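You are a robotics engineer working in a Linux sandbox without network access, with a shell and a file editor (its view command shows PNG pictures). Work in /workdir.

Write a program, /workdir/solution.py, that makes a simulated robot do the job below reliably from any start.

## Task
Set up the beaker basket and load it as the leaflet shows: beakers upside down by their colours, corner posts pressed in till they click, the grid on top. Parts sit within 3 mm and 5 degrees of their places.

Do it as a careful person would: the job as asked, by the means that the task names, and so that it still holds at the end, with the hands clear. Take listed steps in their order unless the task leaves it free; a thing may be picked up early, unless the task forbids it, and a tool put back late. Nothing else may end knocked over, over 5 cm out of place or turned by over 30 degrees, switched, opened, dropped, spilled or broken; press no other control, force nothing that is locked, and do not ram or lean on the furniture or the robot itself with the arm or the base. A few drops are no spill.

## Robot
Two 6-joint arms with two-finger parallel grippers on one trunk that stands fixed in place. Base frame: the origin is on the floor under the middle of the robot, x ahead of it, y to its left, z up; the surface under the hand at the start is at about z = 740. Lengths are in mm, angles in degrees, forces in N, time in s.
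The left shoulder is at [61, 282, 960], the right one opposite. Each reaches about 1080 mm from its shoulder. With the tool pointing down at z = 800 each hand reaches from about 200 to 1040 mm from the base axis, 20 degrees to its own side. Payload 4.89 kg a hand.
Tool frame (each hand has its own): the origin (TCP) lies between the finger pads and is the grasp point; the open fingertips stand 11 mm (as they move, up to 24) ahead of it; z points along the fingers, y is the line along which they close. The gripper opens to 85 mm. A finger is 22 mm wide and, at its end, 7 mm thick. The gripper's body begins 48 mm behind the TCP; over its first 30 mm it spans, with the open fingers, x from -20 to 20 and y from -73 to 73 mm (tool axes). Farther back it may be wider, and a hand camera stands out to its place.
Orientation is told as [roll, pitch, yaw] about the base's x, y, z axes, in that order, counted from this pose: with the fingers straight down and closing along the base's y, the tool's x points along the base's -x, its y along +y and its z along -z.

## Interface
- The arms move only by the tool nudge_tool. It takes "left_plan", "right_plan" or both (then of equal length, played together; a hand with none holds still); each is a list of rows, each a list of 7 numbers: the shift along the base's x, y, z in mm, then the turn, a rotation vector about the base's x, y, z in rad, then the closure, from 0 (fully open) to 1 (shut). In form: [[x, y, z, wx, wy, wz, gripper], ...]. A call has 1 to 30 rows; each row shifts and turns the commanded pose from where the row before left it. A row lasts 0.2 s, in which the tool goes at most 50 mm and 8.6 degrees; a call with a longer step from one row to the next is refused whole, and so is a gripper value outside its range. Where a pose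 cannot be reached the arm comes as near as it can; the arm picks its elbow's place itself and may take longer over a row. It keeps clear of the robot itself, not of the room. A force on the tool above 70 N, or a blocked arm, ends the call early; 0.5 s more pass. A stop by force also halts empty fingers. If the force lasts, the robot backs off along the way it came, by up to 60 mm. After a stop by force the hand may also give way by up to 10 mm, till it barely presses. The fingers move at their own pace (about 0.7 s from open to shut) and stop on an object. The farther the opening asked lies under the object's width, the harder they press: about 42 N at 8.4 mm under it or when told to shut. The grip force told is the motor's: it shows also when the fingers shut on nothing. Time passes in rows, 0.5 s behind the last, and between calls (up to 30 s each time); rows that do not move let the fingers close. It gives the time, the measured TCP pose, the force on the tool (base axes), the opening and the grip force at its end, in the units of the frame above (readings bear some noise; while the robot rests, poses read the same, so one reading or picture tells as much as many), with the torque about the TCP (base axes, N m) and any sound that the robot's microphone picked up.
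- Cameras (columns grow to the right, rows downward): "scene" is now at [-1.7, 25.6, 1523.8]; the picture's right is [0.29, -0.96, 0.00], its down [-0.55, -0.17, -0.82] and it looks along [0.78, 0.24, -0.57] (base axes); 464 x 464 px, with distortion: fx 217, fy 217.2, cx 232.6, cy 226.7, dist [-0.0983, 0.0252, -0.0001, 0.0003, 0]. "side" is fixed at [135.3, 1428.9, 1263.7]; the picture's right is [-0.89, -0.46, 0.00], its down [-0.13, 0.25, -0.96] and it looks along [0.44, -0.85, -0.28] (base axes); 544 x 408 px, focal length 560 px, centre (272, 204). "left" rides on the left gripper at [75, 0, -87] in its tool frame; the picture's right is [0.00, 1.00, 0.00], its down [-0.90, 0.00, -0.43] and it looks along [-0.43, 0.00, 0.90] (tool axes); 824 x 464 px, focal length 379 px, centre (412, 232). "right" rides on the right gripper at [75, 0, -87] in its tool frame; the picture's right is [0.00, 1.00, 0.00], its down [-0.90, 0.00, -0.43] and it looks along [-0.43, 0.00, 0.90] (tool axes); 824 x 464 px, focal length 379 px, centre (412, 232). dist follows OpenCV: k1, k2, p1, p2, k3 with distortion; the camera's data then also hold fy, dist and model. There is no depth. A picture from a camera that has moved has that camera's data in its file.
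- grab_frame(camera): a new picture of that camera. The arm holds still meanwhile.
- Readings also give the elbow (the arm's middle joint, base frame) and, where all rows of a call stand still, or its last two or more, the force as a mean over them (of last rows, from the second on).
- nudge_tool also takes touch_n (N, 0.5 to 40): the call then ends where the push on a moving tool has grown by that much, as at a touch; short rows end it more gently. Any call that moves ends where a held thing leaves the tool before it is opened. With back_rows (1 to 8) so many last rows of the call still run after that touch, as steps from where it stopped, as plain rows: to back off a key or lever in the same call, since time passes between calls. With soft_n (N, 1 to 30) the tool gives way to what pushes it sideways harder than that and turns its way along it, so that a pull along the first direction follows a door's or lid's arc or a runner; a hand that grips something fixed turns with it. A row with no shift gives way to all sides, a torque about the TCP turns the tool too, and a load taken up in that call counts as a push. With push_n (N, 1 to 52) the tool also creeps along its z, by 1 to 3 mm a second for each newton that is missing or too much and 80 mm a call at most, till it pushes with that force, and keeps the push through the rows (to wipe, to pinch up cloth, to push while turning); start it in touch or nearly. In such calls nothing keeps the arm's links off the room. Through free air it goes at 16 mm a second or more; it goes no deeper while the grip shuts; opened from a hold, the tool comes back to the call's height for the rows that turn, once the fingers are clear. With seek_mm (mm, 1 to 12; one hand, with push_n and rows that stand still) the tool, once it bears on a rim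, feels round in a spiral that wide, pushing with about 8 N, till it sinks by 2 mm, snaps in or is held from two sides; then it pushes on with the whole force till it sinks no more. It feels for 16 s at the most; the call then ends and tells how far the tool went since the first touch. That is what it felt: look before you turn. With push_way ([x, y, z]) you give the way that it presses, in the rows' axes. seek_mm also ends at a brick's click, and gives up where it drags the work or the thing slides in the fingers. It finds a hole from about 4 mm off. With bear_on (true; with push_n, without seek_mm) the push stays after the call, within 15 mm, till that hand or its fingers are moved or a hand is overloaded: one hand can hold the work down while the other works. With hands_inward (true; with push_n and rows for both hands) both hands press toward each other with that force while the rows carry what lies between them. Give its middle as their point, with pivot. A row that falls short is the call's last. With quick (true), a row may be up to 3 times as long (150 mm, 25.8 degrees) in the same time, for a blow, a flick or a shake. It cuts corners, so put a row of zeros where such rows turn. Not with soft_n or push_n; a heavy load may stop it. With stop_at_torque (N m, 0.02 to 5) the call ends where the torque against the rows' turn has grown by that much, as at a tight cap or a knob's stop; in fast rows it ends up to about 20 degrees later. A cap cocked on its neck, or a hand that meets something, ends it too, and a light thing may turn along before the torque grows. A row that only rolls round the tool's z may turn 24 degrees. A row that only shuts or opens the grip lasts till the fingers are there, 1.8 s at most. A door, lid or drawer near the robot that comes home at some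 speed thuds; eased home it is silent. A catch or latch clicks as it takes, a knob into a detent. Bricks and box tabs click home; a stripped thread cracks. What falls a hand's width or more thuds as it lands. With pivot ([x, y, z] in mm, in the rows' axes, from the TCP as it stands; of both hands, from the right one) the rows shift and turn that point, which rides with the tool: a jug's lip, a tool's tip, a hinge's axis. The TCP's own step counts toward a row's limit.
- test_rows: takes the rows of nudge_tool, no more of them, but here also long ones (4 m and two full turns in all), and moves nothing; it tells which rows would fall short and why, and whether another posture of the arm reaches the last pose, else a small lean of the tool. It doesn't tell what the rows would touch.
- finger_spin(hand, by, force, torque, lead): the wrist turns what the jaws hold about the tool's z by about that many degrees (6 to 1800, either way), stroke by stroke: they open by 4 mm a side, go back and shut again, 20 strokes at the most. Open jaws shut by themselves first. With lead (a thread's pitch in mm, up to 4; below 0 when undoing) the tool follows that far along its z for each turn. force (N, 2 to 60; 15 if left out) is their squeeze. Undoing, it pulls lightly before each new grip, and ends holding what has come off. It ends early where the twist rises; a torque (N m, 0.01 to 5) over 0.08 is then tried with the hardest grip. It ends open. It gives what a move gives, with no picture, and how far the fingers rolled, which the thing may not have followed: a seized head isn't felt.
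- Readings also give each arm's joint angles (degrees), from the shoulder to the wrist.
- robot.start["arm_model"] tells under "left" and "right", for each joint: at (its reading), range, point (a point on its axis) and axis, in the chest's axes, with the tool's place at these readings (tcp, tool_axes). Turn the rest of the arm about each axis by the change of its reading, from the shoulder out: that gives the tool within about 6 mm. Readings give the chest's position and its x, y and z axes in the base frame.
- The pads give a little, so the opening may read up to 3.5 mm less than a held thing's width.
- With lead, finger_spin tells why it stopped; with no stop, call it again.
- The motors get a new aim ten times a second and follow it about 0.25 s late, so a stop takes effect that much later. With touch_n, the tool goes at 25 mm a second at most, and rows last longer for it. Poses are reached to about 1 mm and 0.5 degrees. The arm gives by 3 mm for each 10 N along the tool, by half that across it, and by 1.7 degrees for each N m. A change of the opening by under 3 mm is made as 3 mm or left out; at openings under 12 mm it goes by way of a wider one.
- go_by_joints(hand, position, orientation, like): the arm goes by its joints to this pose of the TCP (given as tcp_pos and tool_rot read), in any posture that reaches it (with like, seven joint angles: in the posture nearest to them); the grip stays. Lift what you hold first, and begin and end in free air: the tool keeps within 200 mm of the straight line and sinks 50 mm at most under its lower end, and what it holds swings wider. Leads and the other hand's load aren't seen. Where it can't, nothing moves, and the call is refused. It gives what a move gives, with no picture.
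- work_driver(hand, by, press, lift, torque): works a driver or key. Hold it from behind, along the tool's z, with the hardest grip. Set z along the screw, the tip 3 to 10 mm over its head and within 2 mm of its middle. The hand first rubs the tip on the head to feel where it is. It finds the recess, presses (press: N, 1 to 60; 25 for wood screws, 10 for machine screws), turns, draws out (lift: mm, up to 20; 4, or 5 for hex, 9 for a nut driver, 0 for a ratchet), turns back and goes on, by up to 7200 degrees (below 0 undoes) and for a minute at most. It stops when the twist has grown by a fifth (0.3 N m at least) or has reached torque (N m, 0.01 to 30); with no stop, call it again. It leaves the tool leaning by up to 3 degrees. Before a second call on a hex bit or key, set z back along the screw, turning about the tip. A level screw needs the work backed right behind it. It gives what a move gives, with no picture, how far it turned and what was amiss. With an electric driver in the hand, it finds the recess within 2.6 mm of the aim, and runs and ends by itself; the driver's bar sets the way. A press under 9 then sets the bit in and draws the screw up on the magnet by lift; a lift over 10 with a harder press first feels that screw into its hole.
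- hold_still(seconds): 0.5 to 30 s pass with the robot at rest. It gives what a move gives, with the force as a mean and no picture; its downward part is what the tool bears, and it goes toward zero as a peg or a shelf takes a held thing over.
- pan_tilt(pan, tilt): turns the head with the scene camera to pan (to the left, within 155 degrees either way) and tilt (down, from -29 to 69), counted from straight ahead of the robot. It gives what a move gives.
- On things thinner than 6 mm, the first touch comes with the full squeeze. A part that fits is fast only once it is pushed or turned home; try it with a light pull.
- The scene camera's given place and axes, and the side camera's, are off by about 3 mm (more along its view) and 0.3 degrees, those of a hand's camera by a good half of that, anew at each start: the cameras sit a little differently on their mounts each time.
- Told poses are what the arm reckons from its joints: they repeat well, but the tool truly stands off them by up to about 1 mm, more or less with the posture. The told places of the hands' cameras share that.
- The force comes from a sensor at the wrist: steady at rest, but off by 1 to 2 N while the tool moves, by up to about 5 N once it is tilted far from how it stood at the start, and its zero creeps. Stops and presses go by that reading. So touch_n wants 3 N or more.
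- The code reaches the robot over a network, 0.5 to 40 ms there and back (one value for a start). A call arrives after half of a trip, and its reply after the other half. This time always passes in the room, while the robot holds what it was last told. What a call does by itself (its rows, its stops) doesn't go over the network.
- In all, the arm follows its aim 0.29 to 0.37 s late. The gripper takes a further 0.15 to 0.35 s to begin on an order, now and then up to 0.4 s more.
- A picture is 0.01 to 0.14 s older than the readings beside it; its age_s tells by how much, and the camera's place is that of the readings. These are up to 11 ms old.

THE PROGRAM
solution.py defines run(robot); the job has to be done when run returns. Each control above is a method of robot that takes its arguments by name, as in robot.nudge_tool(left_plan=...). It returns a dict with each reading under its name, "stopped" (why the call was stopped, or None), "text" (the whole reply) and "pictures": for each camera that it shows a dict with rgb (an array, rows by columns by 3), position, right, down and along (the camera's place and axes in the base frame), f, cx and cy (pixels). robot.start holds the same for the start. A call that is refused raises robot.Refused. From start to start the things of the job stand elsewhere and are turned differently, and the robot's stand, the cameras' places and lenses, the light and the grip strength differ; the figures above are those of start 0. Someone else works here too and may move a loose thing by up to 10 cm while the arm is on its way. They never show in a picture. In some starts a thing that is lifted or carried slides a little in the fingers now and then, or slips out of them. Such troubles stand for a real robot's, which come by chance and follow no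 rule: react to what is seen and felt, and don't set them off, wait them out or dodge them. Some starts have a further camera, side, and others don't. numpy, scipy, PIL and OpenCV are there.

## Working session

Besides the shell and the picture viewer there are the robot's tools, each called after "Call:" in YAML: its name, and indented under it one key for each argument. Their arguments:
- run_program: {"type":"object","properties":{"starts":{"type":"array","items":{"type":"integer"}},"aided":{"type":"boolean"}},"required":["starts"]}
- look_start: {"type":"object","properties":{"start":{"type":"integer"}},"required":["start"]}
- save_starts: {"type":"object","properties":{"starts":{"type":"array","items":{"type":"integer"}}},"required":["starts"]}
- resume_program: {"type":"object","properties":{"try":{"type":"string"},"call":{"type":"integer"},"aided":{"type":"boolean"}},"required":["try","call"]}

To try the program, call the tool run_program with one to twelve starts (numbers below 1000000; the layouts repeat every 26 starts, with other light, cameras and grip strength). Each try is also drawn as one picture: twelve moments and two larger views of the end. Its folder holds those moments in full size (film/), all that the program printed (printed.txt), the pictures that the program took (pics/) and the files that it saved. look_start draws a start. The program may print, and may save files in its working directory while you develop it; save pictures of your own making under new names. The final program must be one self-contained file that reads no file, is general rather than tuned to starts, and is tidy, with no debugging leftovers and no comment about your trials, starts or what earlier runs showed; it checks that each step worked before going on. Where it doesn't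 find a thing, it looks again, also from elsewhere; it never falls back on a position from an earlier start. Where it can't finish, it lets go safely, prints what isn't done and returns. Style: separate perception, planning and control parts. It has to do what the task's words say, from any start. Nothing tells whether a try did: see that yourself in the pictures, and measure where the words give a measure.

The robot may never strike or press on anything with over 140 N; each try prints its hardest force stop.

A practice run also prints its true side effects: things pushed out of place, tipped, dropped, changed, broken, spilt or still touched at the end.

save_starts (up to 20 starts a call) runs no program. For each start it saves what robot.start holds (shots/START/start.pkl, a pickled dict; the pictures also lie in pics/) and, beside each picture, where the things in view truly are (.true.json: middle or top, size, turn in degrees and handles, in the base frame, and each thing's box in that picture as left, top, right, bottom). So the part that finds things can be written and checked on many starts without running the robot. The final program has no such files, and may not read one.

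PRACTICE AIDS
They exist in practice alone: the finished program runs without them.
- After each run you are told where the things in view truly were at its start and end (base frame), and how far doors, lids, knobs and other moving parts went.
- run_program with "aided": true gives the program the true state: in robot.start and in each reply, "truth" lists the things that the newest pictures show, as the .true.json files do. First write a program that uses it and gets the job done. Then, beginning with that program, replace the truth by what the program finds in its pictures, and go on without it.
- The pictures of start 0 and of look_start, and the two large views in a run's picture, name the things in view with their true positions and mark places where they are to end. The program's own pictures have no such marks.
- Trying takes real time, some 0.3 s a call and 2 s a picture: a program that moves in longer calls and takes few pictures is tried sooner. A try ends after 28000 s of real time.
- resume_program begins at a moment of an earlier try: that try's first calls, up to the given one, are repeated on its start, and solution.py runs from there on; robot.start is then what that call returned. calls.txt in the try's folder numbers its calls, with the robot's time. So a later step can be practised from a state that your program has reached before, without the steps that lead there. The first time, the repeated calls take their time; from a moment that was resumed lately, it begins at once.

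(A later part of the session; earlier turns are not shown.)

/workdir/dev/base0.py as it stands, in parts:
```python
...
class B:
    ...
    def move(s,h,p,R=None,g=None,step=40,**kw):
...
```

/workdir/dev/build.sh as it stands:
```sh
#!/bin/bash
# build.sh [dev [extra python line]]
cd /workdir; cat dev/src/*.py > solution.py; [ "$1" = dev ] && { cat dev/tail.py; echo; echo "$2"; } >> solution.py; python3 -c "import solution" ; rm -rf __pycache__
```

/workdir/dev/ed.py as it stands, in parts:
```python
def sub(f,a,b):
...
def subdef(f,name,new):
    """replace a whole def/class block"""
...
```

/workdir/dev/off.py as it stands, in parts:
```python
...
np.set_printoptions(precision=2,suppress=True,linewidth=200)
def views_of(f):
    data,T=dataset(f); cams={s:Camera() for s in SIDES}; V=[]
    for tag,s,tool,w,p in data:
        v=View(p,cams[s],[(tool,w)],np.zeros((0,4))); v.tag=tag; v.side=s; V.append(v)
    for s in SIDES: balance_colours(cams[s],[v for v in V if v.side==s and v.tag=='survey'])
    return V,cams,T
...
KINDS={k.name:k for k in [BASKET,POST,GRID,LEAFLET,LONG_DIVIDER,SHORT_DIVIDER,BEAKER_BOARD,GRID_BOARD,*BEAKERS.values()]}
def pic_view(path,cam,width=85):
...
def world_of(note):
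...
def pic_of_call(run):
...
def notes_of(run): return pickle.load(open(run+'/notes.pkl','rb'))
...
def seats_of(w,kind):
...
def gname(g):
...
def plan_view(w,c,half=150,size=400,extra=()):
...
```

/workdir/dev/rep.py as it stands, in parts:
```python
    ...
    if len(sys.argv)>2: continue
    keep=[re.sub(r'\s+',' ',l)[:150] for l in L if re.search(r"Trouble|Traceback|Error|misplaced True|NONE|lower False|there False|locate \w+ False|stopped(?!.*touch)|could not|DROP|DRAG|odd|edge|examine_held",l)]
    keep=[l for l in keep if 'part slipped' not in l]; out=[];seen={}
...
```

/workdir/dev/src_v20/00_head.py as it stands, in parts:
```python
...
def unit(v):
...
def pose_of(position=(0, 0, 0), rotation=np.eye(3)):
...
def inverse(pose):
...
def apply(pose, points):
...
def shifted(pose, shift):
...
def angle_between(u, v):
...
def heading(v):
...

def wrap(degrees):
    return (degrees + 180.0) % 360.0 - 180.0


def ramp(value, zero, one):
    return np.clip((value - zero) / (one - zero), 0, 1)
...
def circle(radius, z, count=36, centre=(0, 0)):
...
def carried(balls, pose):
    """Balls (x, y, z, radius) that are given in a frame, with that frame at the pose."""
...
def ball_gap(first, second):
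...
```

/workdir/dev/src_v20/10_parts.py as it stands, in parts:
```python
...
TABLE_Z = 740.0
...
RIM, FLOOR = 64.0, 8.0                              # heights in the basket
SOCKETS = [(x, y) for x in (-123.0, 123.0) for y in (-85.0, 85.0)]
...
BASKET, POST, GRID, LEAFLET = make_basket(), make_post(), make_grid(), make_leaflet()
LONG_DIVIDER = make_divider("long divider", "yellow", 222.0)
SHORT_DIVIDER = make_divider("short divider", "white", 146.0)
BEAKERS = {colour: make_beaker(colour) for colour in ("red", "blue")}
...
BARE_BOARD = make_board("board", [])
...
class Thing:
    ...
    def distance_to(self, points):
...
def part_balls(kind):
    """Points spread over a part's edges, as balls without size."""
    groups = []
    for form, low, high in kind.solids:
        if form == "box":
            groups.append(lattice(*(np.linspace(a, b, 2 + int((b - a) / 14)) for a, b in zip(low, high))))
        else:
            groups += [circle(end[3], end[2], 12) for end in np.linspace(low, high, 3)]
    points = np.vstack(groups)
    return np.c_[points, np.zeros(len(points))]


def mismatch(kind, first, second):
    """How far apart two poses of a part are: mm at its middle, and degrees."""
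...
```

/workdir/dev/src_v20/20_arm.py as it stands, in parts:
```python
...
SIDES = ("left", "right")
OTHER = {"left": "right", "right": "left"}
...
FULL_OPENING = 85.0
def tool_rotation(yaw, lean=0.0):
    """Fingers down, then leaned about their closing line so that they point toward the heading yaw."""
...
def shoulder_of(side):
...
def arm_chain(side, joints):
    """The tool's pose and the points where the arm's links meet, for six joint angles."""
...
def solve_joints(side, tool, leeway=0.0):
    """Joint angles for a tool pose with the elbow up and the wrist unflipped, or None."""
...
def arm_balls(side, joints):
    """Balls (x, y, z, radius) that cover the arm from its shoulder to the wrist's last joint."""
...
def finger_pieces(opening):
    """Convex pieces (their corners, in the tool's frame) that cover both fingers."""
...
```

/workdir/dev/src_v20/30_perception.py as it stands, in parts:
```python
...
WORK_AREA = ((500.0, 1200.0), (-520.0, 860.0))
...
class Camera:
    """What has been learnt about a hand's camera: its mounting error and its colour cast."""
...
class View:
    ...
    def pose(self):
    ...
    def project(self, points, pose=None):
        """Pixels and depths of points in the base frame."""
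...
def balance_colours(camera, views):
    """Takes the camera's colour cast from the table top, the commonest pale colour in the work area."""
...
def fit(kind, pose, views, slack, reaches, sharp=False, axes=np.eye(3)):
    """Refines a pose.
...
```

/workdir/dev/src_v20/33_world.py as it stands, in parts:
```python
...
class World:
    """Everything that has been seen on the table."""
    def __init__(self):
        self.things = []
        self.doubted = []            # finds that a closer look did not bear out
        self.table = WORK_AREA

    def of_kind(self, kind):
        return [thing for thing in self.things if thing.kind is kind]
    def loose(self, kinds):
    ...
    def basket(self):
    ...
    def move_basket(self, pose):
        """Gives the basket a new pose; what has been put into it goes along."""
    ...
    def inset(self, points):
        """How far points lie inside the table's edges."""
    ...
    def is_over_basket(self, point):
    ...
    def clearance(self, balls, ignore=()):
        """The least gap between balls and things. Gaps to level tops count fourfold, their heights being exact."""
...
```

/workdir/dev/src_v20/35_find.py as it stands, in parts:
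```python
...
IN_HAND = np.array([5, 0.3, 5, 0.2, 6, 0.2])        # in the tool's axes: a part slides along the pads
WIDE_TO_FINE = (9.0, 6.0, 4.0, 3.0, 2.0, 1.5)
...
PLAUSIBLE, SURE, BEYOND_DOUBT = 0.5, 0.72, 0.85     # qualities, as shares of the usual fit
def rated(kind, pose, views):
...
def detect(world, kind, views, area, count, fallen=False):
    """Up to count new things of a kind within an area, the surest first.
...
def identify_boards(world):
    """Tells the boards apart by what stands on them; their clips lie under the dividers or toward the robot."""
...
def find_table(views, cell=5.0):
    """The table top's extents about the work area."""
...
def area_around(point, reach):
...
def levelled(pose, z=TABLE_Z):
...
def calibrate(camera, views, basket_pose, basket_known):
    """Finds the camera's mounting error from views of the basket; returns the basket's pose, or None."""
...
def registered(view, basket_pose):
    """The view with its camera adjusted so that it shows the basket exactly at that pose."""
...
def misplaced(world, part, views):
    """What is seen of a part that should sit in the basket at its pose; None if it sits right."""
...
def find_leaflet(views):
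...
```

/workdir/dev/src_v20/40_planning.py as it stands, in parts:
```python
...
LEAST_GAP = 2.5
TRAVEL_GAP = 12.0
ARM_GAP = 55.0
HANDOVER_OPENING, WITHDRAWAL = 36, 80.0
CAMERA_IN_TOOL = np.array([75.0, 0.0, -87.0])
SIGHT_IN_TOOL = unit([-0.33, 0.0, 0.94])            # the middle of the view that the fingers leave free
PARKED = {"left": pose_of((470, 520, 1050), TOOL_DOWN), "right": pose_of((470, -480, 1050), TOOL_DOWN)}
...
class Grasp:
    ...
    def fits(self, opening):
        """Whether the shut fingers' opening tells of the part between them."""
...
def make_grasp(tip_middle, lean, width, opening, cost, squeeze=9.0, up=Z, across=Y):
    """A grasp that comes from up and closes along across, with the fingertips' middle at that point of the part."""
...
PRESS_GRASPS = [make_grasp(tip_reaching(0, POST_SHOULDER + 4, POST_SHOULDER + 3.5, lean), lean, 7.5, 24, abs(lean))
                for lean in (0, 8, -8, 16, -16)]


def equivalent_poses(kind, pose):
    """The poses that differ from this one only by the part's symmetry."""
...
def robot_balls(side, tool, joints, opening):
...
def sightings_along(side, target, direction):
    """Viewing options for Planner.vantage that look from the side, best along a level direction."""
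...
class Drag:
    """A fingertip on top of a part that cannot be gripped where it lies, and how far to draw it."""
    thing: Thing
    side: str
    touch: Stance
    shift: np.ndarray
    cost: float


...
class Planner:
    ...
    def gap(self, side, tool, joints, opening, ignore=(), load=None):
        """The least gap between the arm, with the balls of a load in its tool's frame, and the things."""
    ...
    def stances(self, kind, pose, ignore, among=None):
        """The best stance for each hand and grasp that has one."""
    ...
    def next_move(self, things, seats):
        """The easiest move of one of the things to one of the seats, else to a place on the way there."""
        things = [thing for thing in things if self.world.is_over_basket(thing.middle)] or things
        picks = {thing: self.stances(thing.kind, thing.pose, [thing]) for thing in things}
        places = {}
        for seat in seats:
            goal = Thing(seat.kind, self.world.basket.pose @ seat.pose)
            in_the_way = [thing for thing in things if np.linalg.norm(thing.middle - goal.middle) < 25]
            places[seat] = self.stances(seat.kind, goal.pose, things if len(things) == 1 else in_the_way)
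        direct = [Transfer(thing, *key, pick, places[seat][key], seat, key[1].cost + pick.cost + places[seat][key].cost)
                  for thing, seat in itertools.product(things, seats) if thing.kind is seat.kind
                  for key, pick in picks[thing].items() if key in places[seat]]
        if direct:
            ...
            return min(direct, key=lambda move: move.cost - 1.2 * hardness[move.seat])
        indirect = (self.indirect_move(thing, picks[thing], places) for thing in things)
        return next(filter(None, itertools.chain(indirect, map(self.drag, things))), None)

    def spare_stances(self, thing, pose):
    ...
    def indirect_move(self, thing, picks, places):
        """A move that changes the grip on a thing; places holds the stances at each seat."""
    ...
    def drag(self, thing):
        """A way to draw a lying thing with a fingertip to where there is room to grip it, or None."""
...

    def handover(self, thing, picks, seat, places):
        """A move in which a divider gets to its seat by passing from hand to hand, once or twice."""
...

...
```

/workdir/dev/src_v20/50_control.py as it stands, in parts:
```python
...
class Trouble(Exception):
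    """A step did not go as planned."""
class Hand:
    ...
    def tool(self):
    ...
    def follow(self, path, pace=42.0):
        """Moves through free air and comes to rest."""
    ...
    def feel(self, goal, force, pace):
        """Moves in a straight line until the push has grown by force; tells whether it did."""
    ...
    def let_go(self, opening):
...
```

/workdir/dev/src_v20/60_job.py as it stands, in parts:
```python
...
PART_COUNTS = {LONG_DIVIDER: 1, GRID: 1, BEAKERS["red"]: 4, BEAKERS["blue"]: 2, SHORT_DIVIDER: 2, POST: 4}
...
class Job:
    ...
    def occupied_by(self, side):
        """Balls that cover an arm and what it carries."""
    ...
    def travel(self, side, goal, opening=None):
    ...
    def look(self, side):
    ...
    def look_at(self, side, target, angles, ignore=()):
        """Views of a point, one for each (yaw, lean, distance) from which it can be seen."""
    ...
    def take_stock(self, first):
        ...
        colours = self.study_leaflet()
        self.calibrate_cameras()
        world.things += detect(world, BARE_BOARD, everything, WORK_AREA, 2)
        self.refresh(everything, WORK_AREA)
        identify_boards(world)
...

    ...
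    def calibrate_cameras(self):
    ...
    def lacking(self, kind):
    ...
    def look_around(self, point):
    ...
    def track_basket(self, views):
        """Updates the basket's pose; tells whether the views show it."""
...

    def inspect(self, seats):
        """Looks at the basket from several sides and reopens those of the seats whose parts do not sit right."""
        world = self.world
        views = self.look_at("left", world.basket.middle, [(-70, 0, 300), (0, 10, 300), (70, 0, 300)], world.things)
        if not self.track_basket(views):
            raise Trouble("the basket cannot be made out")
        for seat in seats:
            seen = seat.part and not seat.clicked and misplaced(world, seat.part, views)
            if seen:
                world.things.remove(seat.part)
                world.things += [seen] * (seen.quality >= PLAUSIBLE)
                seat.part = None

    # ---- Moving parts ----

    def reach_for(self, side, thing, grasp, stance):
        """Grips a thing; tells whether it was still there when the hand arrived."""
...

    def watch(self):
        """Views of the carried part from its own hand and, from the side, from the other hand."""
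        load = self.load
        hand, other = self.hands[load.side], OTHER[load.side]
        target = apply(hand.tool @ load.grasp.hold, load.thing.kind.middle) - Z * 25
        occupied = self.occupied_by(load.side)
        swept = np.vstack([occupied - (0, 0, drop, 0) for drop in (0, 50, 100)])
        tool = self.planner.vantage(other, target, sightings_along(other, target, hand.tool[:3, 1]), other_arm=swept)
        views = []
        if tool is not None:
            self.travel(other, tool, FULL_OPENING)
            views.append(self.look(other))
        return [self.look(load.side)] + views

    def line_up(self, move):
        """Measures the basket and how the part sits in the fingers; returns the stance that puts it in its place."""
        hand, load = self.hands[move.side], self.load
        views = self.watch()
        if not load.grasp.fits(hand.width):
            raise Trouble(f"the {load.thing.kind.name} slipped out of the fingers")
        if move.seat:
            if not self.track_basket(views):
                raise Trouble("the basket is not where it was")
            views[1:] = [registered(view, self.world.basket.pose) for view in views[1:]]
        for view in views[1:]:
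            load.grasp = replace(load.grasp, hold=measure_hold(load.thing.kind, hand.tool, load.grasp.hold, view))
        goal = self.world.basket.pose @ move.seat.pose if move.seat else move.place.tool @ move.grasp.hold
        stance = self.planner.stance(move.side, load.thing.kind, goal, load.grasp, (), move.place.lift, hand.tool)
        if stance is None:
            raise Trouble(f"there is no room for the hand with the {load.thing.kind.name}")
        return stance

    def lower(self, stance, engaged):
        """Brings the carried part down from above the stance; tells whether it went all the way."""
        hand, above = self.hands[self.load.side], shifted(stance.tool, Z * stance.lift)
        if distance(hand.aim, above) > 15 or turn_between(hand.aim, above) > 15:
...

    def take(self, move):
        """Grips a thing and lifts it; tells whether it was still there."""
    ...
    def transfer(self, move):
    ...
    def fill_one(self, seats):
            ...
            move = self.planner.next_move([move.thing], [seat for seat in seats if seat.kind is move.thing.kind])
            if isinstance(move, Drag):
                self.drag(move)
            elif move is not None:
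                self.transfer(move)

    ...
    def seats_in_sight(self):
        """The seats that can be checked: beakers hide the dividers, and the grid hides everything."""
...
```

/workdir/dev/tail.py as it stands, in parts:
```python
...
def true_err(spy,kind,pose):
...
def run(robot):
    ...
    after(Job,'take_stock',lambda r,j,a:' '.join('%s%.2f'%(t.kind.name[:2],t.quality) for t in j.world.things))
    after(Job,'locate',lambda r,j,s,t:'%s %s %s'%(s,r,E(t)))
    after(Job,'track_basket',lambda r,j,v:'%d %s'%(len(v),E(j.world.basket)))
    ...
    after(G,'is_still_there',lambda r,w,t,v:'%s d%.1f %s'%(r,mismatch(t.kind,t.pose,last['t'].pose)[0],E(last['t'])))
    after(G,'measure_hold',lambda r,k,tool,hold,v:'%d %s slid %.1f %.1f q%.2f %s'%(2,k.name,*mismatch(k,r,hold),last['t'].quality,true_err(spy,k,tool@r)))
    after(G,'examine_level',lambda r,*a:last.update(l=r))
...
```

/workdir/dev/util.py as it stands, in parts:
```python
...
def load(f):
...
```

```bash
cd /workdir; cat > /tmp/w102.py <<'E'
exec(open('/workdir/dev/off.py').read())
run='/workdir/runs/020_start102'; P=pic_of_call(run); ns=sorted(P); side=lambda n:'left' if 'left' in P[n][-10:] else 'right'
cams={s:Camera() for s in SIDES}; V={n:pic_view(P[n],cams[side(n)]) for n in ns[:19]}
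for s in SIDES: balance_colours(cams[s],[V[n] for n in ns[:9] if side(n)==s])
w=World(); S=[V[n] for n in ns[:9]]; w.table=find_table(S)
w.things=detect(w,BASKET,[V[n] for n in ns[:9] if side(n)=='left'],WORK_AREA,1); b=w.basket.pose
w.things.append(find_leaflet([V[ns[9]]]))
for s in SIDES: b=levelled(calibrate(cams[s],[V[n] for n in ns[10:19] if side(n)==s],b,s=='right'))
w.basket.pose=b; w.things+=detect(w,BARE_BOARD,S,WORK_AREA,2)
for k,c in PART_COUNTS.items(): w.things+=detect(w,k,S,WORK_AREA,c)
identify_boards(w)
L=[pic_view(P[n],cams[side(n)]) for n in ns if 256<=n<=276]
lying=detect(w,BEAKERS['red'],L,area_around((836,103),60),1,fallen=True)
print([(t.middle,t.pose[:3,2],t.quality) for t in lying])
w.things=[t for t in w.things if t.kind.form not in('divider','beaker')]
for k in (LONG_DIVIDER,SHORT_DIVIDER,BEAKERS['blue'],BEAKERS['red']):
    for s in seats_of(w,k)[:3]: w.things.append(Thing(k,b@s.pose,1,True))
w.things+=lying
pickle.dump(dict(world=[(t.kind.name,t.pose,t.placed) for t in w.things],table=w.table),open('/workdir/dev/keep/w102.pkl','wb'))
cv2.imwrite('/tmp/a.png',np.hstack([plan_view(w,(836,150),250,464),L[-1].rgb[:,:,::-1]]))
E
OMP_NUM_THREADS=1 python3 /tmp/w102.py
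```

```text
[(array([836.29, 102.32, 765.75]), array([-1.  , -0.01, -0.07]), 1.010089750230498)]
```

View /tmp/a.png

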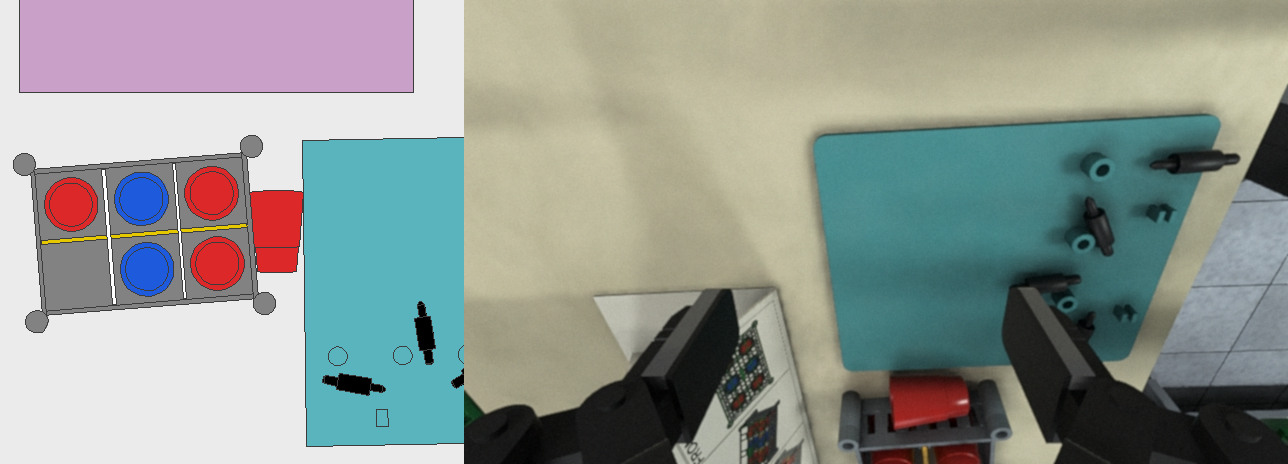

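```bash
cd /workdir; cat > /tmp/t.py <<'E'
exec(open('/workdir/dev/off.py').read())
N=pickle.load(open('/workdir/dev/keep/w102.pkl','rb'))
for d in (0,10,14,18,22,26,30,36):
    w=world_of(N); w.table=N['table']; pl=Planner(w); t=w.things[-1]
    w.move_basket(shifted(w.basket.pose,unit((w.basket.middle-t.middle)*(1,1,0))*d))
    S=pl.stances(t.kind,t.pose,[t])|pl.spare_stances(t,t.pose)
    print(d,[(k[0][0],gname(k[1]),round(s.cost,1),round(s.tool[2,1],2)) for k,s in S.items()])
E
OMP_NUM_THREADS=1 python3 /tmp/t.py
```

```text
0 []
10 []
14 []
18 []
22 []
26 []
30 [('l', 'lean68 tip[ 4. 70.] w46', np.float64(8.0), np.float64(-0.21)), ('l', 'lean-68 tip[-4. 70.] w46', np.float64(6.6), np.float64(0.21)), ('r', 'lean68 tip[ 4. 70.] w46', np.float64(7.9), np.float64(-0.21)), ('r', 'lean-68 tip[-4. 70.] w46', np.float64(6.8), np.float64(0.21))]
36 [('l', 'lean68 tip[ 4. 70.] w46', np.float64(5.0), np.float64(-0.21)), ('l', 'lean-68 tip[-4. 70.] w46', np.float64(3.7), np.float64(0.21)), ('r', 'lean68 tip[ 4. 70.] w46', np.float64(4.9), np.float64(-0.21)), ('r', 'lean-68 tip[-4. 70.] w46', np.float64(3.8), np.float64(0.21))]
```

```bash
cd /workdir; cat > /tmp/e.py <<'E'
exec(open('/workdir/dev/ed.py').read())
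sub('00','''def wrap(degrees):
    return (degrees + 180.0) % 360.0 - 180.0


''','')
sub('/workdir/dev/tail.py',"DROP={}\n","DROP={}\nwrap=lambda d:(d+180.0)%360.0-180.0\n")
sub('/workdir/dev/off.py',"def views_of(f):","wrap=lambda d:(d+180.0)%360.0-180.0\ndef views_of(f):")
sub('10',"circle(end[3], end[2], 12) for end","circle(end[3], end[2], 12, end[:2]) for end")
# A
subdef('35','measure_hold','''
def measure_hold(kind, tool, hold, own, beside):
    """A carried part's pose in the tool's frame: as it was, unless the view from beside shows that it has slid.

    None if that view leaves it open, or if the carrying hand's own view speaks against it.
    """
    before = tool @ hold
    after = fit(kind, before, [beside], IN_HAND, (14.0,) + WIDE_TO_FINE, axes=tool[:3, :3])
    kept, slid, own_kept, own_slid = (rated(kind, pose, [view]).quality
                                      for view in (beside, own) for pose in (before, after))
    old, new = (apply(pose, kind.filled) for pose in (before, after))
    slight = np.abs(new - old).max() < 1.2 or np.abs(beside.project(new)[0] - beside.project(old)[0]).max() < 2.0
    if slight or slid < kept - 0.03:
        return hold if max(kept, slid) >= PLAUSIBLE else None
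    return inverse(tool) @ after if slid >= PLAUSIBLE and slid + own_slid > kept + own_kept - 0.3 else None
''')
subdef('40','vantage','''
    def vantage(self, side, target, options, ignore=(), other_arm=None, earlier=()):
        """The best tool pose from which the camera sees the target, or None.

        Each option is (cost, yaw away from the arm's own direction, lean, distance). A target in the other arm's hand
        is best seen against the table top, and from another direction than in the earlier views.
        """
        outward = heading(target - shoulder_of(side))
        best = None
        for cost, yaw, lean, reach in sorted(options):
            if best is not None and cost >= best[0]:
                break
            rotation = tool_rotation(outward + yaw, lean)
            ray = rotation @ SIGHT_IN_TOOL
            tool = pose_of(target - rotation @ CAMERA_IN_TOOL - ray * reach, rotation)
            joints = solve_joints(side, tool)
            if joints is None or self.gap(side, tool, joints, FULL_OPENING) < 2 * TRAVEL_GAP:
                continue
            sight = np.c_[np.linspace(target, target - ray * reach, 30), np.zeros(30)]
            cost += 6 * (self.world.clearance(sight[2:], ignore) < 4)
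            if other_arm is not None:
                if ball_gap(robot_balls(side, tool, joints, FULL_OPENING), other_arm) < ARM_GAP:
                    continue
                backdrop = target + ray * (target[2] - TABLE_Z) / max(-ray[2], 0.01)
                cost += 6 * (ball_gap(sight[5:], other_arm) < 10) + 2 * (self.world.inset(backdrop[None])[0] < 50)
                cost += 5 * any(angle_between(ray, target - view.pose[:3, 3]) < 16 for view in earlier)
            if best is None or cost < best[0]:
                best = (cost, tool)
        return None if best is None else best[1]
''')
subdef('60','watch','''
    def watch(self):
        """Yields views of the carried part: from its own hand and, each time from elsewhere, from the other hand."""
        load = self.load
        hand, other = self.hands[load.side], OTHER[load.side]
        target = apply(hand.tool @ load.grasp.hold, load.thing.kind.middle) - Z * 25
        occupied = self.occupied_by(load.side)
        swept = np.vstack([occupied - (0, 0, drop, 0) for drop in (0, 50, 100)])
        options, earlier = sightings_along(other, target, hand.tool[:3, 1]), []
        for _ in range(3):
            tool = self.planner.vantage(other, target, options, other_arm=swept, earlier=earlier)
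            if tool is None:
                yield [self.look(load.side)]
                return
            self.travel(other, tool, FULL_OPENING)
            earlier.append(self.look(other))
            yield [self.look(load.side), earlier[-1]]
''')
subdef('60','line_up','''
    def line_up(self, move):
        """Measures the basket and how the part sits in the fingers; returns the stance that puts it in its place."""
        hand, load = self.hands[move.side], self.load
        for own, *beside in self.watch():
            if not load.grasp.fits(hand.width):
                raise Trouble(f"the {load.thing.kind.name} slipped out of the fingers")
            if move.seat:
                if not self.track_basket([own] + beside):
                    raise Trouble("the basket is not where it was")
                beside = [registered(view, self.world.basket.pose) for view in beside]
            hold = measure_hold(load.thing.kind, hand.tool, load.grasp.hold, own, *beside) if beside else None
            if hold is not None:
                load.grasp = replace(load.grasp, hold=hold)
                break
        goal = self.world.basket.pose @ move.seat.pose if move.seat else move.place.tool @ move.grasp.hold
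        stance = self.planner.stance(move.side, load.thing.kind, goal, load.grasp, (), move.place.lift, hand.tool)
        if stance is None:
            raise Trouble(f"there is no room for the hand with the {load.thing.kind.name}")
        return stance
''')
# B
subdef('60','inspect','''
    def inspect(self, seats):
        """Looks at the basket from several sides and reopens those of the seats whose parts do not sit right."""
        world, lost = self.world, []
        views = self.look_at("left", world.basket.middle, [(-70, 0, 300), (0, 10, 300), (70, 0, 300)], world.things)
        if not self.track_basket(views):
            raise Trouble("the basket cannot be made out")
        for seat in seats:
            seen = seat.part and not seat.clicked and misplaced(world, seat.part, views)
            if seen:
                world.things.remove(seat.part)
                (world.things if seen.quality >= PLAUSIBLE else lost).append(seen)
                seat.part = None
        for part in lost:
            self.look_around(part.middle)
''')
E
python3 /tmp/e.py; grep -n "busy_at" dev/src/60_job.py
```

```text
36:        self.busy_at = None          # where a part was last handled
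228:        self.busy_at = thing.middle
367:        self.busy_at = move.thing.middle + move.shift
374:        self.look_around(self.busy_at)
423:            self.busy_at = hand.tool[:3, 3]
467:            if self.busy_at is not None:
468:                self.look_around(self.busy_at)
```

```bash
cd /workdir; cat > /tmp/e.py <<'E'
exec(open('/workdir/dev/ed.py').read())
sub('40','''HANDOVER_OPENING, WITHDRAWAL = 36, 80.0
''','''HANDOVER_OPENING, WITHDRAWAL = 36, 80.0
BASKET_LEEWAY = 40.0                                # how far from where it stood the basket may be drawn
''')
sub('40','''                for lean in (0, 8, -8, 16, -16)]
''','''                for lean in (0, 8, -8, 16, -16)]
SOCKET_GRASPS = [make_grasp((x, y, RIM - 16), lean, 24, 38, abs(lean) / 12, across=sign * unit(np.sign((y, -x, 0))))
                 for x, y in SOCKETS[:2] for sign in (1, -1) for lean in (0, 15, -15)]
''')
sub('40','''    """A fingertip on top of a part that cannot be gripped where it lies, and how far to draw it."""
    thing: Thing
    side: str
    touch: Stance
    shift: np.ndarray
    cost: float
''','''    """Makes room about a part that cannot be gripped where it lies: a fingertip on its top draws it by the shift."""
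    thing: Thing
    side: str
    touch: Stance
    shift: np.ndarray
    cost: float
    grasp: Grasp = None          # on the basket, if that is drawn away from the part instead
''')
sub('40','''itertools.chain(indirect, map(self.drag, things))), None)''','''itertools.chain(indirect, drags)), None)''')
sub('40','''        indirect = (self.indirect_move(thing, picks[thing], places) for thing in things)
''','''        indirect = (self.indirect_move(thing, picks[thing], places) for thing in things)
        drags = (plan(thing) for plan in (self.drag, self.basket_drag) for thing in things)
''')
sub('40','''    def handover(self, thing, picks, seat, places):''','''    def basket_drag(self, thing):
        """A way to draw the basket, by a socket, away from a thing that lies against it; or None."""
        world, basket = self.world, self.world.basket
        points = apply(thing.pose, part_balls(thing.kind)[:, :3])
        hull = carried(part_balls(BASKET), shifted(basket.pose, Z * 2))
        aside = [thing, basket] + [other for other in world.things if other.placed]

        def room(shift):
            return basket.distance_to(points - shift).min()

        def is_free(side, tool, shift):
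            joints = solve_joints(side, shifted(tool, shift))
            return (joints is not None and room(shift) > room(0) - 1 and world.clearance(hull + (*shift, 0), aside) > 4
                    and self.gap(side, shifted(tool, shift), joints, SOCKET_GRASPS[0].opening, aside[1:]) >= LEAST_GAP)

        if room(0) > BASKET_LEEWAY or world.is_over_basket(thing.middle):
            return None
        goals = np.vstack([circle(BASKET_LEEWAY * share, TABLE_Z, 18, world.basket_home) for share in (1, 0.8, 0.6)])
        shifts = sorted((shift for shift in goals - basket.pose[:3, 3] if room(shift) > room(0) + 8), key=room)
        grips = self.stances(BASKET, basket.pose, [basket], itertools.product(SIDES, SOCKET_GRASPS))
        for shift in reversed(shifts):
            drags = [Drag(thing, side, stance, shift, grasp.cost + stance.cost, grasp)
                     for (side, grasp), stance in grips.items()
                     if all(is_free(side, stance.tool, shift * share) for share in (1, 0.67, 0.33))]
            if drags:
                return min(drags, key=lambda move: move.cost)
        return None

    def handover(self, thing, picks, seat, places):''')
sub('33','''        self.table = WORK_AREA
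''','''        self.table = WORK_AREA
        self.basket_home = None      # where the basket stood at first
''')
sub('60','''        self.calibrate_cameras()
        world.things += detect(world, BARE_BOARD''','''        self.calibrate_cameras()
        world.basket_home = world.basket.middle
        world.things += detect(world, BARE_BOARD''')
sub('60','''    def take(self, move):''','''    def drag_basket(self, move):
        hand, basket = self.hands[move.side], self.world.basket
        if not self.reach_for(move.side, basket, move.grasp, move.touch) or not move.grasp.fits(hand.width):
            raise Trouble("the basket could not be gripped by a socket")
        hand.feel(shifted(hand.aim, move.shift), 25, 4)
        self.world.move_basket(shifted(basket.pose, (hand.tool - move.touch.tool)[:3, 3] * (1, 1, 0)))
        hand.let_go(move.touch.opening)
        hand.follow([shifted(hand.aim, Z * move.touch.lift)], 15)
        self.inspect(self.seats_in_sight())
        self.look_around(move.thing.middle)

    def take(self, move):''')
sub('60','''            if isinstance(move, Drag):
                self.drag(move)
            elif move is not None:
                self.transfer(move)''','''            if isinstance(move, Transfer):
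                self.transfer(move)
            elif move is not None and move.grasp:
                self.drag_basket(move)
            elif move is not None:
                self.drag(move)''')
T='/workdir/dev/tail.py'
sub(T,"""lambda r,k,tool,hold,v:'%d %s slid %.1f %.1f q%.2f %s'%(2,k.name,*mismatch(k,r,hold),last['t'].quality,true_err(spy,k,tool@r)))""",
"""lambda r,k,tool,hold,o,v:'UNCLEAR %s %s'%(k.name,true_err(spy,k,tool@hold)) if r is None else '%d %s slid %.1f %.1f q%.2f %s'%(2,k.name,*mismatch(k,r,hold),rated(k,tool@r,[v]).quality,true_err(spy,k,tool@r)))""")
sub(T,"    after(Job,'locate',","""    def resumed(r,j,a):
        w=j.world
        for seat in sum(j.steps,[]):
            k=seat.kind; t=Thing(k,w.basket.pose@seat.pose,1.0,True); name={'beaker':'juice beaker'}.get(k.form,k.name)
            if any(x['name']==name and np.linalg.norm(x['centre']-t.middle)<5 for x in list(spy.truth)+list(spy.start.get('truth',[]))) or (k.form=='divider' and RESUMED):
                w.things=[x for x in w.things if x.kind is not k or np.linalg.norm(x.middle-t.middle)>25]+[t]; seat.part=t; seat.clicked=k is POST
        for k in PART_COUNTS:
            while j.lacking(k)<0: w.things.remove(min(w.loose([k]),key=quality_of))
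        return 'resumed with %d done'%sum(s.done for s in sum(j.steps,[]))
    if RESUMED: after(Job,'take_stock',resumed)
    after(Job,'locate',""")
sub(T,"DROP={}\n","DROP={}; RESUMED=False\n")
sub('/workdir/dev/rep.py','Trouble|Traceback','Trouble|UNCLEAR|Traceback')
E
python3 /tmp/e.py; cat > /tmp/t.py <<'E'
exec(open('/workdir/dev/off.py').read())
N=pickle.load(open('/workdir/dev/keep/w102.pkl','rb'))
w=world_of(N); w.table=N['table']; w.basket_home=w.basket.middle; pl=Planner(w); t=w.things[-1]
t0=time.time(); m=pl.next_move([t],seats_of(w,t.kind)); print(time.time()-t0,type(m),m.side,m.shift,m.touch)
P=[apply(m.touch.tool,p) for p in finger_pieces(38)[:2]]
a=plan_view(w,(836,200),250,500,P)
w.move_basket(shifted(w.basket.pose,m.shift))
m=pl.next_move([t],seats_of(w,t.kind)); print(type(m),m.side,gname(m.grasp),m.pick.cost,m.seat is not None)
cv2.imwrite('/tmp/a.png',np.hstack([a,plan_view(w,(836,200),250,500,[apply(m.pick.tool,p) for p in finger_pieces(m.pick.opening)[:2]])]))
E
OMP_NUM_THREADS=1 python3 /tmp/t.py; dev/build.sh dev "RESUMED=True"
```

```text
1.4031789302825928 <class '__main__.Drag'> left [-6.95 39.39  0.  ] Stance(tool=array([[ -0.65,  -0.76,   0.  , 909.13],
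       [ -0.76,   0.65,   0.  , 374.5 ],
       [  0.  ,   0.  ,  -1.  , 812.05],
       [  0.  ,   0.  ,   0.  ,   1.  ]]), lift=np.float64(109.0), opening=38, cost=np.float64(0.39696724280966134))
<class '__main__.Transfer'> left lean68 tip[ 4. 70.] w46 4.186939244318268 True
```

View /tmp/a.png

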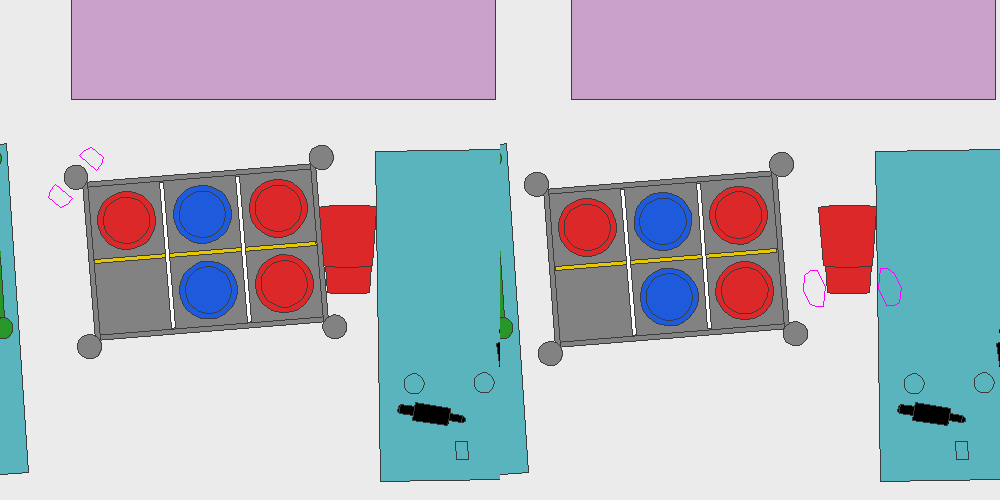

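Call:
resume_program:
  try: "020_start102"
  call: 266
  aided: true

```text
start 102: the program ran to its end; ended at 1698 s after 512 calls; force stops 0; side effects: none; picture: runs/021_start102/film.png
truly, at the start (base frame, mm): beaker basket middle [834.0, 245.0, 772.0], turned -85.0 degrees; long divider middle [693.0, 567.0, 776.0], turned -86.0 degrees; short divider middle [633.0, 563.0, 776.0], turned -86.0 degrees; short divider middle [635.0, -69.0, 776.0], turned -89.0 degrees; juice beaker middle [907.0, -53.0, 790.0], turned -144.0 degrees; juice beaker middle [794.0, 26.0, 790.0], turned -89.0 degrees; juice beaker middle [797.0, -158.0, 790.0], turned -89.0 degrees; juice beaker middle [889.0, -157.0, 790.0], turned -89.0 degrees; juice beaker middle [795.0, -66.0, 790.0], turned -89.0 degrees; juice beaker middle [893.0, 41.0, 790.0], turned -164.0 degrees; hold-down grid middle [834.0, 577.0, 770.0], turned -86.0 degrees; corner post middle [671.0, 19.0, 757.0], turned 18.0 degrees; corner post middle [726.0, -56.0, 757.0], turned 178.0 degrees; corner post middle [687.0, -116.0, 757.0], turned 56.0 degrees; corner post middle [627.0, -177.0, 757.0], turned 161.0 degrees; beaker basket beaker board middle [770.0, -67.0, 752.0], turned -89.0 degrees
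truly, at the end (base frame, mm): beaker basket middle [829.0, 284.0, 772.0], turned -85.0 degrees; long divider middle [830.0, 284.0, 776.0], turned 95.0 degrees; short divider middle [826.0, 321.0, 776.0], turned -175.0 degrees; short divider middle [833.0, 245.0, 776.0], turned 5.0 degrees; juice beaker middle [784.0, 356.0, 790.0], turned -45.0 degrees; juice beaker middle [867.0, 287.0, 790.0], turned -110.0 degrees; juice beaker middle [861.0, 363.0, 790.0], turned -10.0 degrees; juice beaker middle [874.0, 211.0, 790.0], turned -62.0 degrees; juice beaker middle [791.0, 280.0, 790.0], turned -93.0 degrees; juice beaker middle [799.0, 203.0, 790.0], turned 171.0 degrees; hold-down grid middle [830.0, 283.0, 852.0], turned 95.0 degrees; corner post middle [902.0, 414.0, 822.0], turned 153.0 degrees; corner post middle [733.0, 398.0, 822.0], turned 180.0 degrees; corner post middle [756.0, 154.0, 822.0], turned 156.0 degrees; corner post middle [925.0, 169.0, 822.0], turned -167.0 degrees; beaker basket grid board middle [768.0, 572.0, 752.0], turned -86.0 degrees
                                                                                                                                                                                                                                                                                                                                                                                                                                                                                                                                                                                                                                                                                                                                                                                                                                                                                                                                                                                                                                                                                                                                                                                                                                                                                                                                                                 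                                                                                                                                                                                                                                                                                                                                                                                                                                                                                                                                                                                                                                                                                                                                                                                                                                                                                                                                                                                                                                                                                                                                                                                                                           cpu 169
```

```bash
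cd /workdir; cut -c1-190 runs/021_start102/printed.txt | head -50; python3 dev/rep.py 021
```

```text
41 take_stock ba0.74 le0.83 gr1.81 be1.79 lo0.73 ho1.19 re0.87 bl0.85 bl0.53 co1.02 co1.00 co0.95 co0.93
41 take_stock resumed with 8 done
41 next_move DRAG red beaker [836.5 102.2 765.7] by [-6.9 39.4  0. ]
46 locate left True red beaker q1.04 (true-est -0.2 0.9 -0.7 y0.0 t0.7)
46 next_move DRAG red beaker [836.2 102.1 765.7] by [-6.9 39.4  0. ]
49 is_still_there True d1.2 basket q1.07 (true-est -1.2 0.2 -0.0 y0.3 t-0.0)
60 track_basket 3 basket q1.06 (true-est -1.4 0.5 0.0 y0.5 t-0.0)
60 misplaced True d2.4 a0.0 red beaker q0.71 (true-est -2.1 0.5 -0.6 y0.0 t-0.0) free q0.72
60 misplaced True d2.8 a0.0 red beaker q0.83 (true-est -2.0 0.7 -0.6 y0.0 t-0.0) free q0.84
68 look_around [836.2 102.1 765.7] lacking []
      odd juice beaker [836.0, 103.0, 765.0] yaw -93 tilt 95 seen 1 off
72 locate left True red beaker q0.78 (true-est -1.0 0.4 -1.9 y0.0 t-0.4)
75 is_still_there True d0.3 red beaker q0.70 (true-est -0.7 0.2 -1.9 y0.0 t-0.4)
83 track_basket 2 basket q1.01 (true-est -1.7 -0.7 0.0 y0.2 t-0.0)
83 measure_hold 2 red beaker slid 2.5 1.1 q1.01 (true-est -1.7 -1.4 -0.0 y0.0 t-1.2)
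85 lower True left [ 0.6  0.1 -0.2] lean 11 (true-est -1.8 -0.8 0.7 y0.0 t0.7)
89 track_basket 2 basket q1.02 (true-est -1.5 -0.1 0.0 y0.5 t-0.0)
89 misplaced False d0.2 a0.0 red beaker q0.80 (true-est -1.3 -1.0 -0.5 y0.0 t-0.0) free q0.79
94 locate left True red beaker q0.79 (true-est -0.9 0.2 -1.6 y0.0 t-0.2)
97 is_still_there True d0.4 red beaker q0.74 (true-est -0.5 0.1 -1.6 y0.0 t-0.2)
105 track_basket 2 basket q1.00 (true-est -0.9 0.7 0.0 y0.5 t-0.0)
105 measure_hold 2 red beaker slid 3.2 0.5 q1.05 (true-est -0.0 -0.9 1.1 y0.0 t-0.6)
107 lower True left [ 0.3 -0.1 -0.5] lean 12 (true-est -0.2 -0.2 1.0 y0.0 t-0.2)
111 track_basket 2 basket q0.99 (true-est -1.0 0.7 0.0 y0.4 t-0.0)
111 misplaced False d1.4 a0.0 red beaker q0.70 (true-est -1.0 0.8 -0.6 y0.0 t-0.0) free q0.70
116 locate right True red beaker q0.95 (true-est 0.8 0.8 -0.1 y0.0 t0.7)
119 is_still_there True d0.6 red beaker q1.07 (true-est 0.8 0.2 -0.1 y0.0 t0.7)
127 track_basket 2 basket q1.01 (true-est -0.9 0.5 0.0 y-0.2 t-0.0)
127 measure_hold 2 red beaker slid 2.2 0.3 q0.97 (true-est 0.2 -0.5 -1.8 y0.0 t0.8)
   # 129 ['the right forearm leant on something, up to 58 N', 'hardest press of base, trunk or arm so far: 58 N']
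129 lower False right [0.5 0.9 9.3] lean 69 (true-est -0.2 -0.9 -1.9 y0.0 t0.3)
   # 130 ['the right forearm leant on something, up to 58 N', 'hardest press of base, trunk or arm so far: 58 N']
   # 131 ['hardest press of base, trunk or arm so far: 58 N']
133 track_basket 2 basket q1.02 (true-est -0.7 0.5 0.0 y-0.2 t-0.0)
133 measure_hold 2 red beaker slid 0.0 0.0 q0.96 (true-est -0.7 -0.8 -1.4 y0.0 t0.8)
   # 134 ['hardest press of base, trunk or arm so far: 58 N']
   # 135 ['the right forearm leant on something, up to 52 N', 'hardest press of base, trunk or arm so far: 58 N']
135 lower False right [ 0.3  1.  10.6] lean 69 (true-est 0.1 -1.1 -1.3 y0.0 t0.2)
   # 136 ['the right forearm leant on something, up to 53 N', 'hardest press of base, trunk or arm so far: 58 N']
   # 137 ['hardest press of base, trunk or arm so far: 58 N']
139 track_basket 2 basket q1.04 (true-est -0.6 0.5 0.0 y-0.2 t-0.0)
139 measure_hold 2 red beaker slid 0.0 0.0 q0.94 (true-est -0.5 -0.9 -1.4 y0.0 t-0.2)
   # 140 ['hardest press of base, trunk or arm so far: 58 N']
   # 141 ['the right forearm leant on something, up to 68 N', 'hardest press of base, trunk or arm so far: 68 N']
141 lower False right [ 0.8  0.5 10.8] lean 69 (true-est -0.1 -0.6 -1.5 y0.0 t0.2)
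   # 142 ['the right forearm leant on something, up to 68 N', 'hardest press of base, trunk or arm so far: 68 N']
   # 143 ['hardest press of base, trunk or arm so far: 68 N']
145 track_basket 2 basket q1.10 (true-est -0.8 0.5 0.0 y-0.1 t-0.0)
145 measure_hold 2 red beaker slid 0.0 0.0 q0.99 (true-est -0.1 -0.8 -2.3 y0.0 t-0.2)
   # 146 ['hardest press of base, trunk or arm so far: 68 N']
== 021_start102 long 1.0 short 1.3 juice 2.3 corne 1.3 hold- 1.5 | ['The basket is set up and loaded.']
    41 next_move DRAG red beaker [836.5 102.2 765.7] by [-6.9 39.4 0. ] x6
    60 misplaced True d2.4 a0.0 red beaker q0.71 (true-est -2.1 0.5 -0.6 y0.0 t-0.0) free q0.72 x2
     odd juice beaker [836.0, 103.0, 765.0] yaw -93 tilt 95 seen 1 off 
    129 lower False right [0.5 0.9 9.3] lean 69 (true-est -0.2 -0.9 -1.9 y0.0 t0.3) x4
    Trouble: the red beaker does not go into its place. 
     odd juice beaker [837.0, 100.0, 766.0] yaw -92 tilt 95 seen 2 off 
     odd juice beaker [779.0, 103.0, 765.0] yaw -92 tilt 95 seen 1 off 
     odd juice beaker [759.0, 102.0, 765.0] yaw -92 tilt 95 seen 1 off 
     # 280 ['heard: thud', 'hardest press of base, trunk or arm so far: 68 N', 'stopped in row 9 (left hand): the held thing left the tool; the commanded  
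    Trouble: there is no room for the hand with the corner post. 
    429 measure_hold UNCLEAR corner post (true-est -0.9 1.2 0.1 y0.0 t0.2) x4
```

View /workdir/runs/021_start102/film.png

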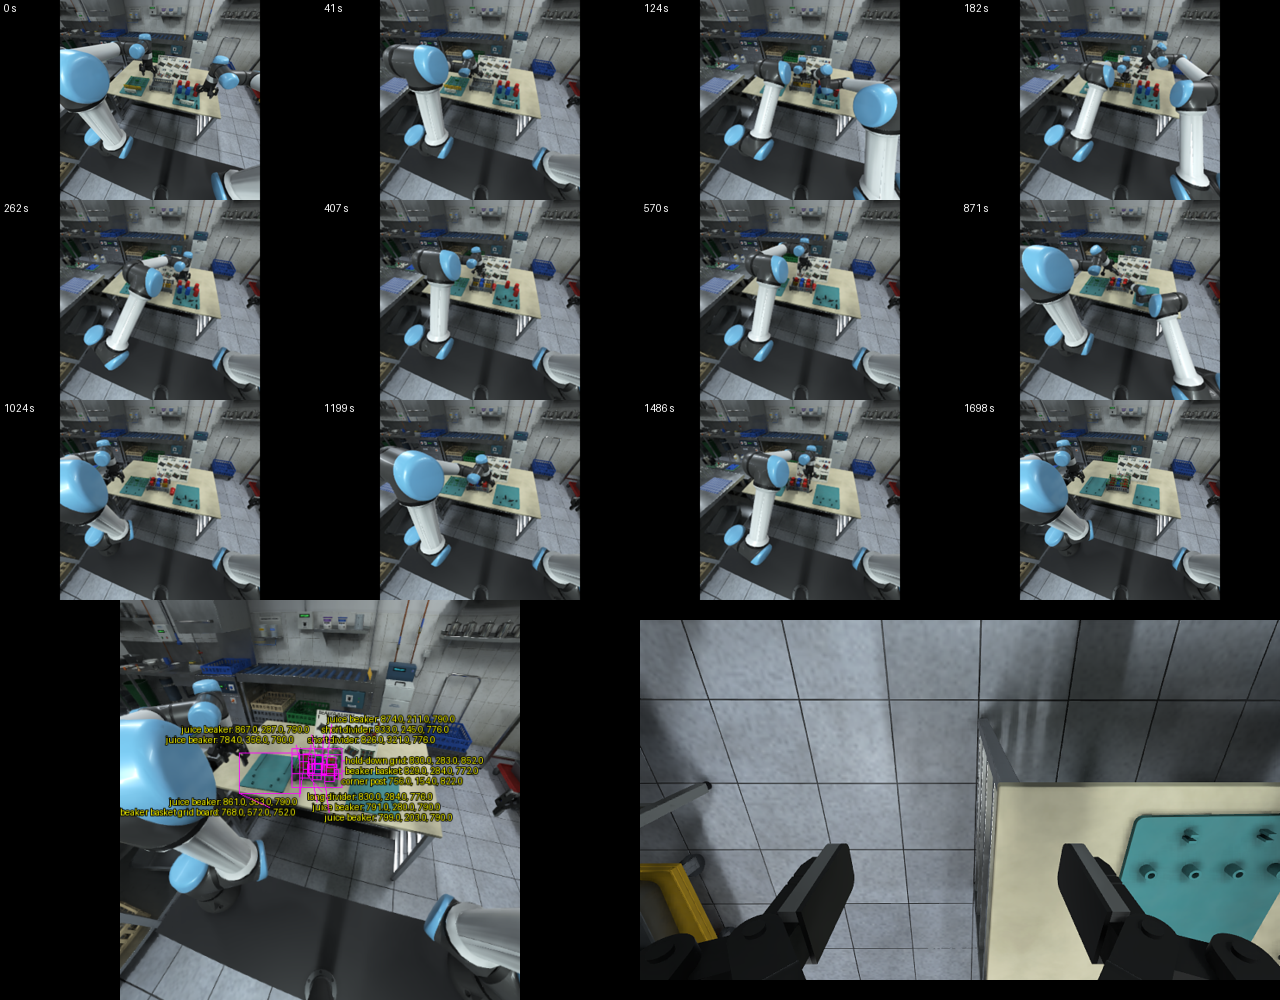

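```bash
cd /workdir; cat > /tmp/t.py <<'E'
exec(open('/workdir/dev/off.py').read())
run='/workdir/runs/021_start102'; N=notes_of(run); P=pic_of_call(run)
print(sorted(P)[:5],[n['n'] for n in N[:5]])
n=[x for x in N if x['n']<=133][-1]; w=world_of(n); print(n['n'],n['side'],n['table'],n['tool'])
tool=n['load'][3]; kind=KINDS[n['load'][1]]
dz=748+10-(tool@n['load'][2])[2,3]
t=shifted(tool,Z*dz); j=solve_joints('right',t,6); print(t,j); print(arm_chain('right',j)[1])
B=arm_balls('right',j); print(B[np.argsort(B[:,2]-B[:,3])[:6]])
print(Planner(w).gap('right',t,j,46))
E
OMP_NUM_THREADS=1 python3 /tmp/t.py; ls runs/021_start102/film runs/021_start102/pics | head -30; grep -l "leant" runs/*/printed.txt; head -3 runs/021_start102/calls.txt
```

```text
[3, 5, 7, 9, 12] [3, 5, 7, 9, 12]
133 right ((np.float64(560.0), np.float64(1345.0)), (np.float64(-420.0), np.float64(945.0))) [[ -0.25  -0.74   0.62 788.9 ]
 [ -0.28   0.67   0.69 190.9 ]
 [ -0.93  -0.    -0.37 926.7 ]
 [  0.     0.     0.     1.  ]]
[[ -0.25  -0.74   0.62 788.9 ]
 [ -0.28   0.67   0.69 190.9 ]
 [ -0.93  -0.    -0.37 834.84]
 [  0.     0.     0.     1.  ]] [ 26.93  69.59  65.02 201.4   70.45  -8.37]
[[  -0.47 -300.98  960.  ]
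 [ 354.65 -120.57 1108.22]
 [ 415.12 -239.59 1108.22]
 [ 664.06 -113.11  832.81]
 [ 603.6     5.91  832.81]
 [ 638.73   23.76  924.71]]
[[ 643.91  -73.44  832.81   55.  ]
 [ 623.75  -33.77  832.81   55.  ]
 [ 603.6     5.91  832.81   55.  ]
 [ 603.6     5.91  832.81   55.  ]
 [ 664.06 -113.11  832.81   55.  ]
 [ 664.06 -113.11  832.81   52.  ]]
14.647334978848619
runs/021_start102/film:
00_0s.png
01_41s.png
02_124s.png
03_182s.png
04_262s.png
05_407s.png
06_570s.png
07_871s.png
08_1024s.png
09_1199s.png
10_1486s.png
11_1698s.png

runs/021_start102/pics:
307_left.json
307_left.png
310_right.json
310_right.png
312_right.json
312_right.png
314_right.json
314_right.png
316_right.json
316_right.png
319_left.json
319_left.png
321_left.json
321_left.png
323_left.json
runs/021_start102/printed.txt
1 2.5 s nudge_tool
2 4.8 s nudge_tool
3 4.9 s grab_frame
```

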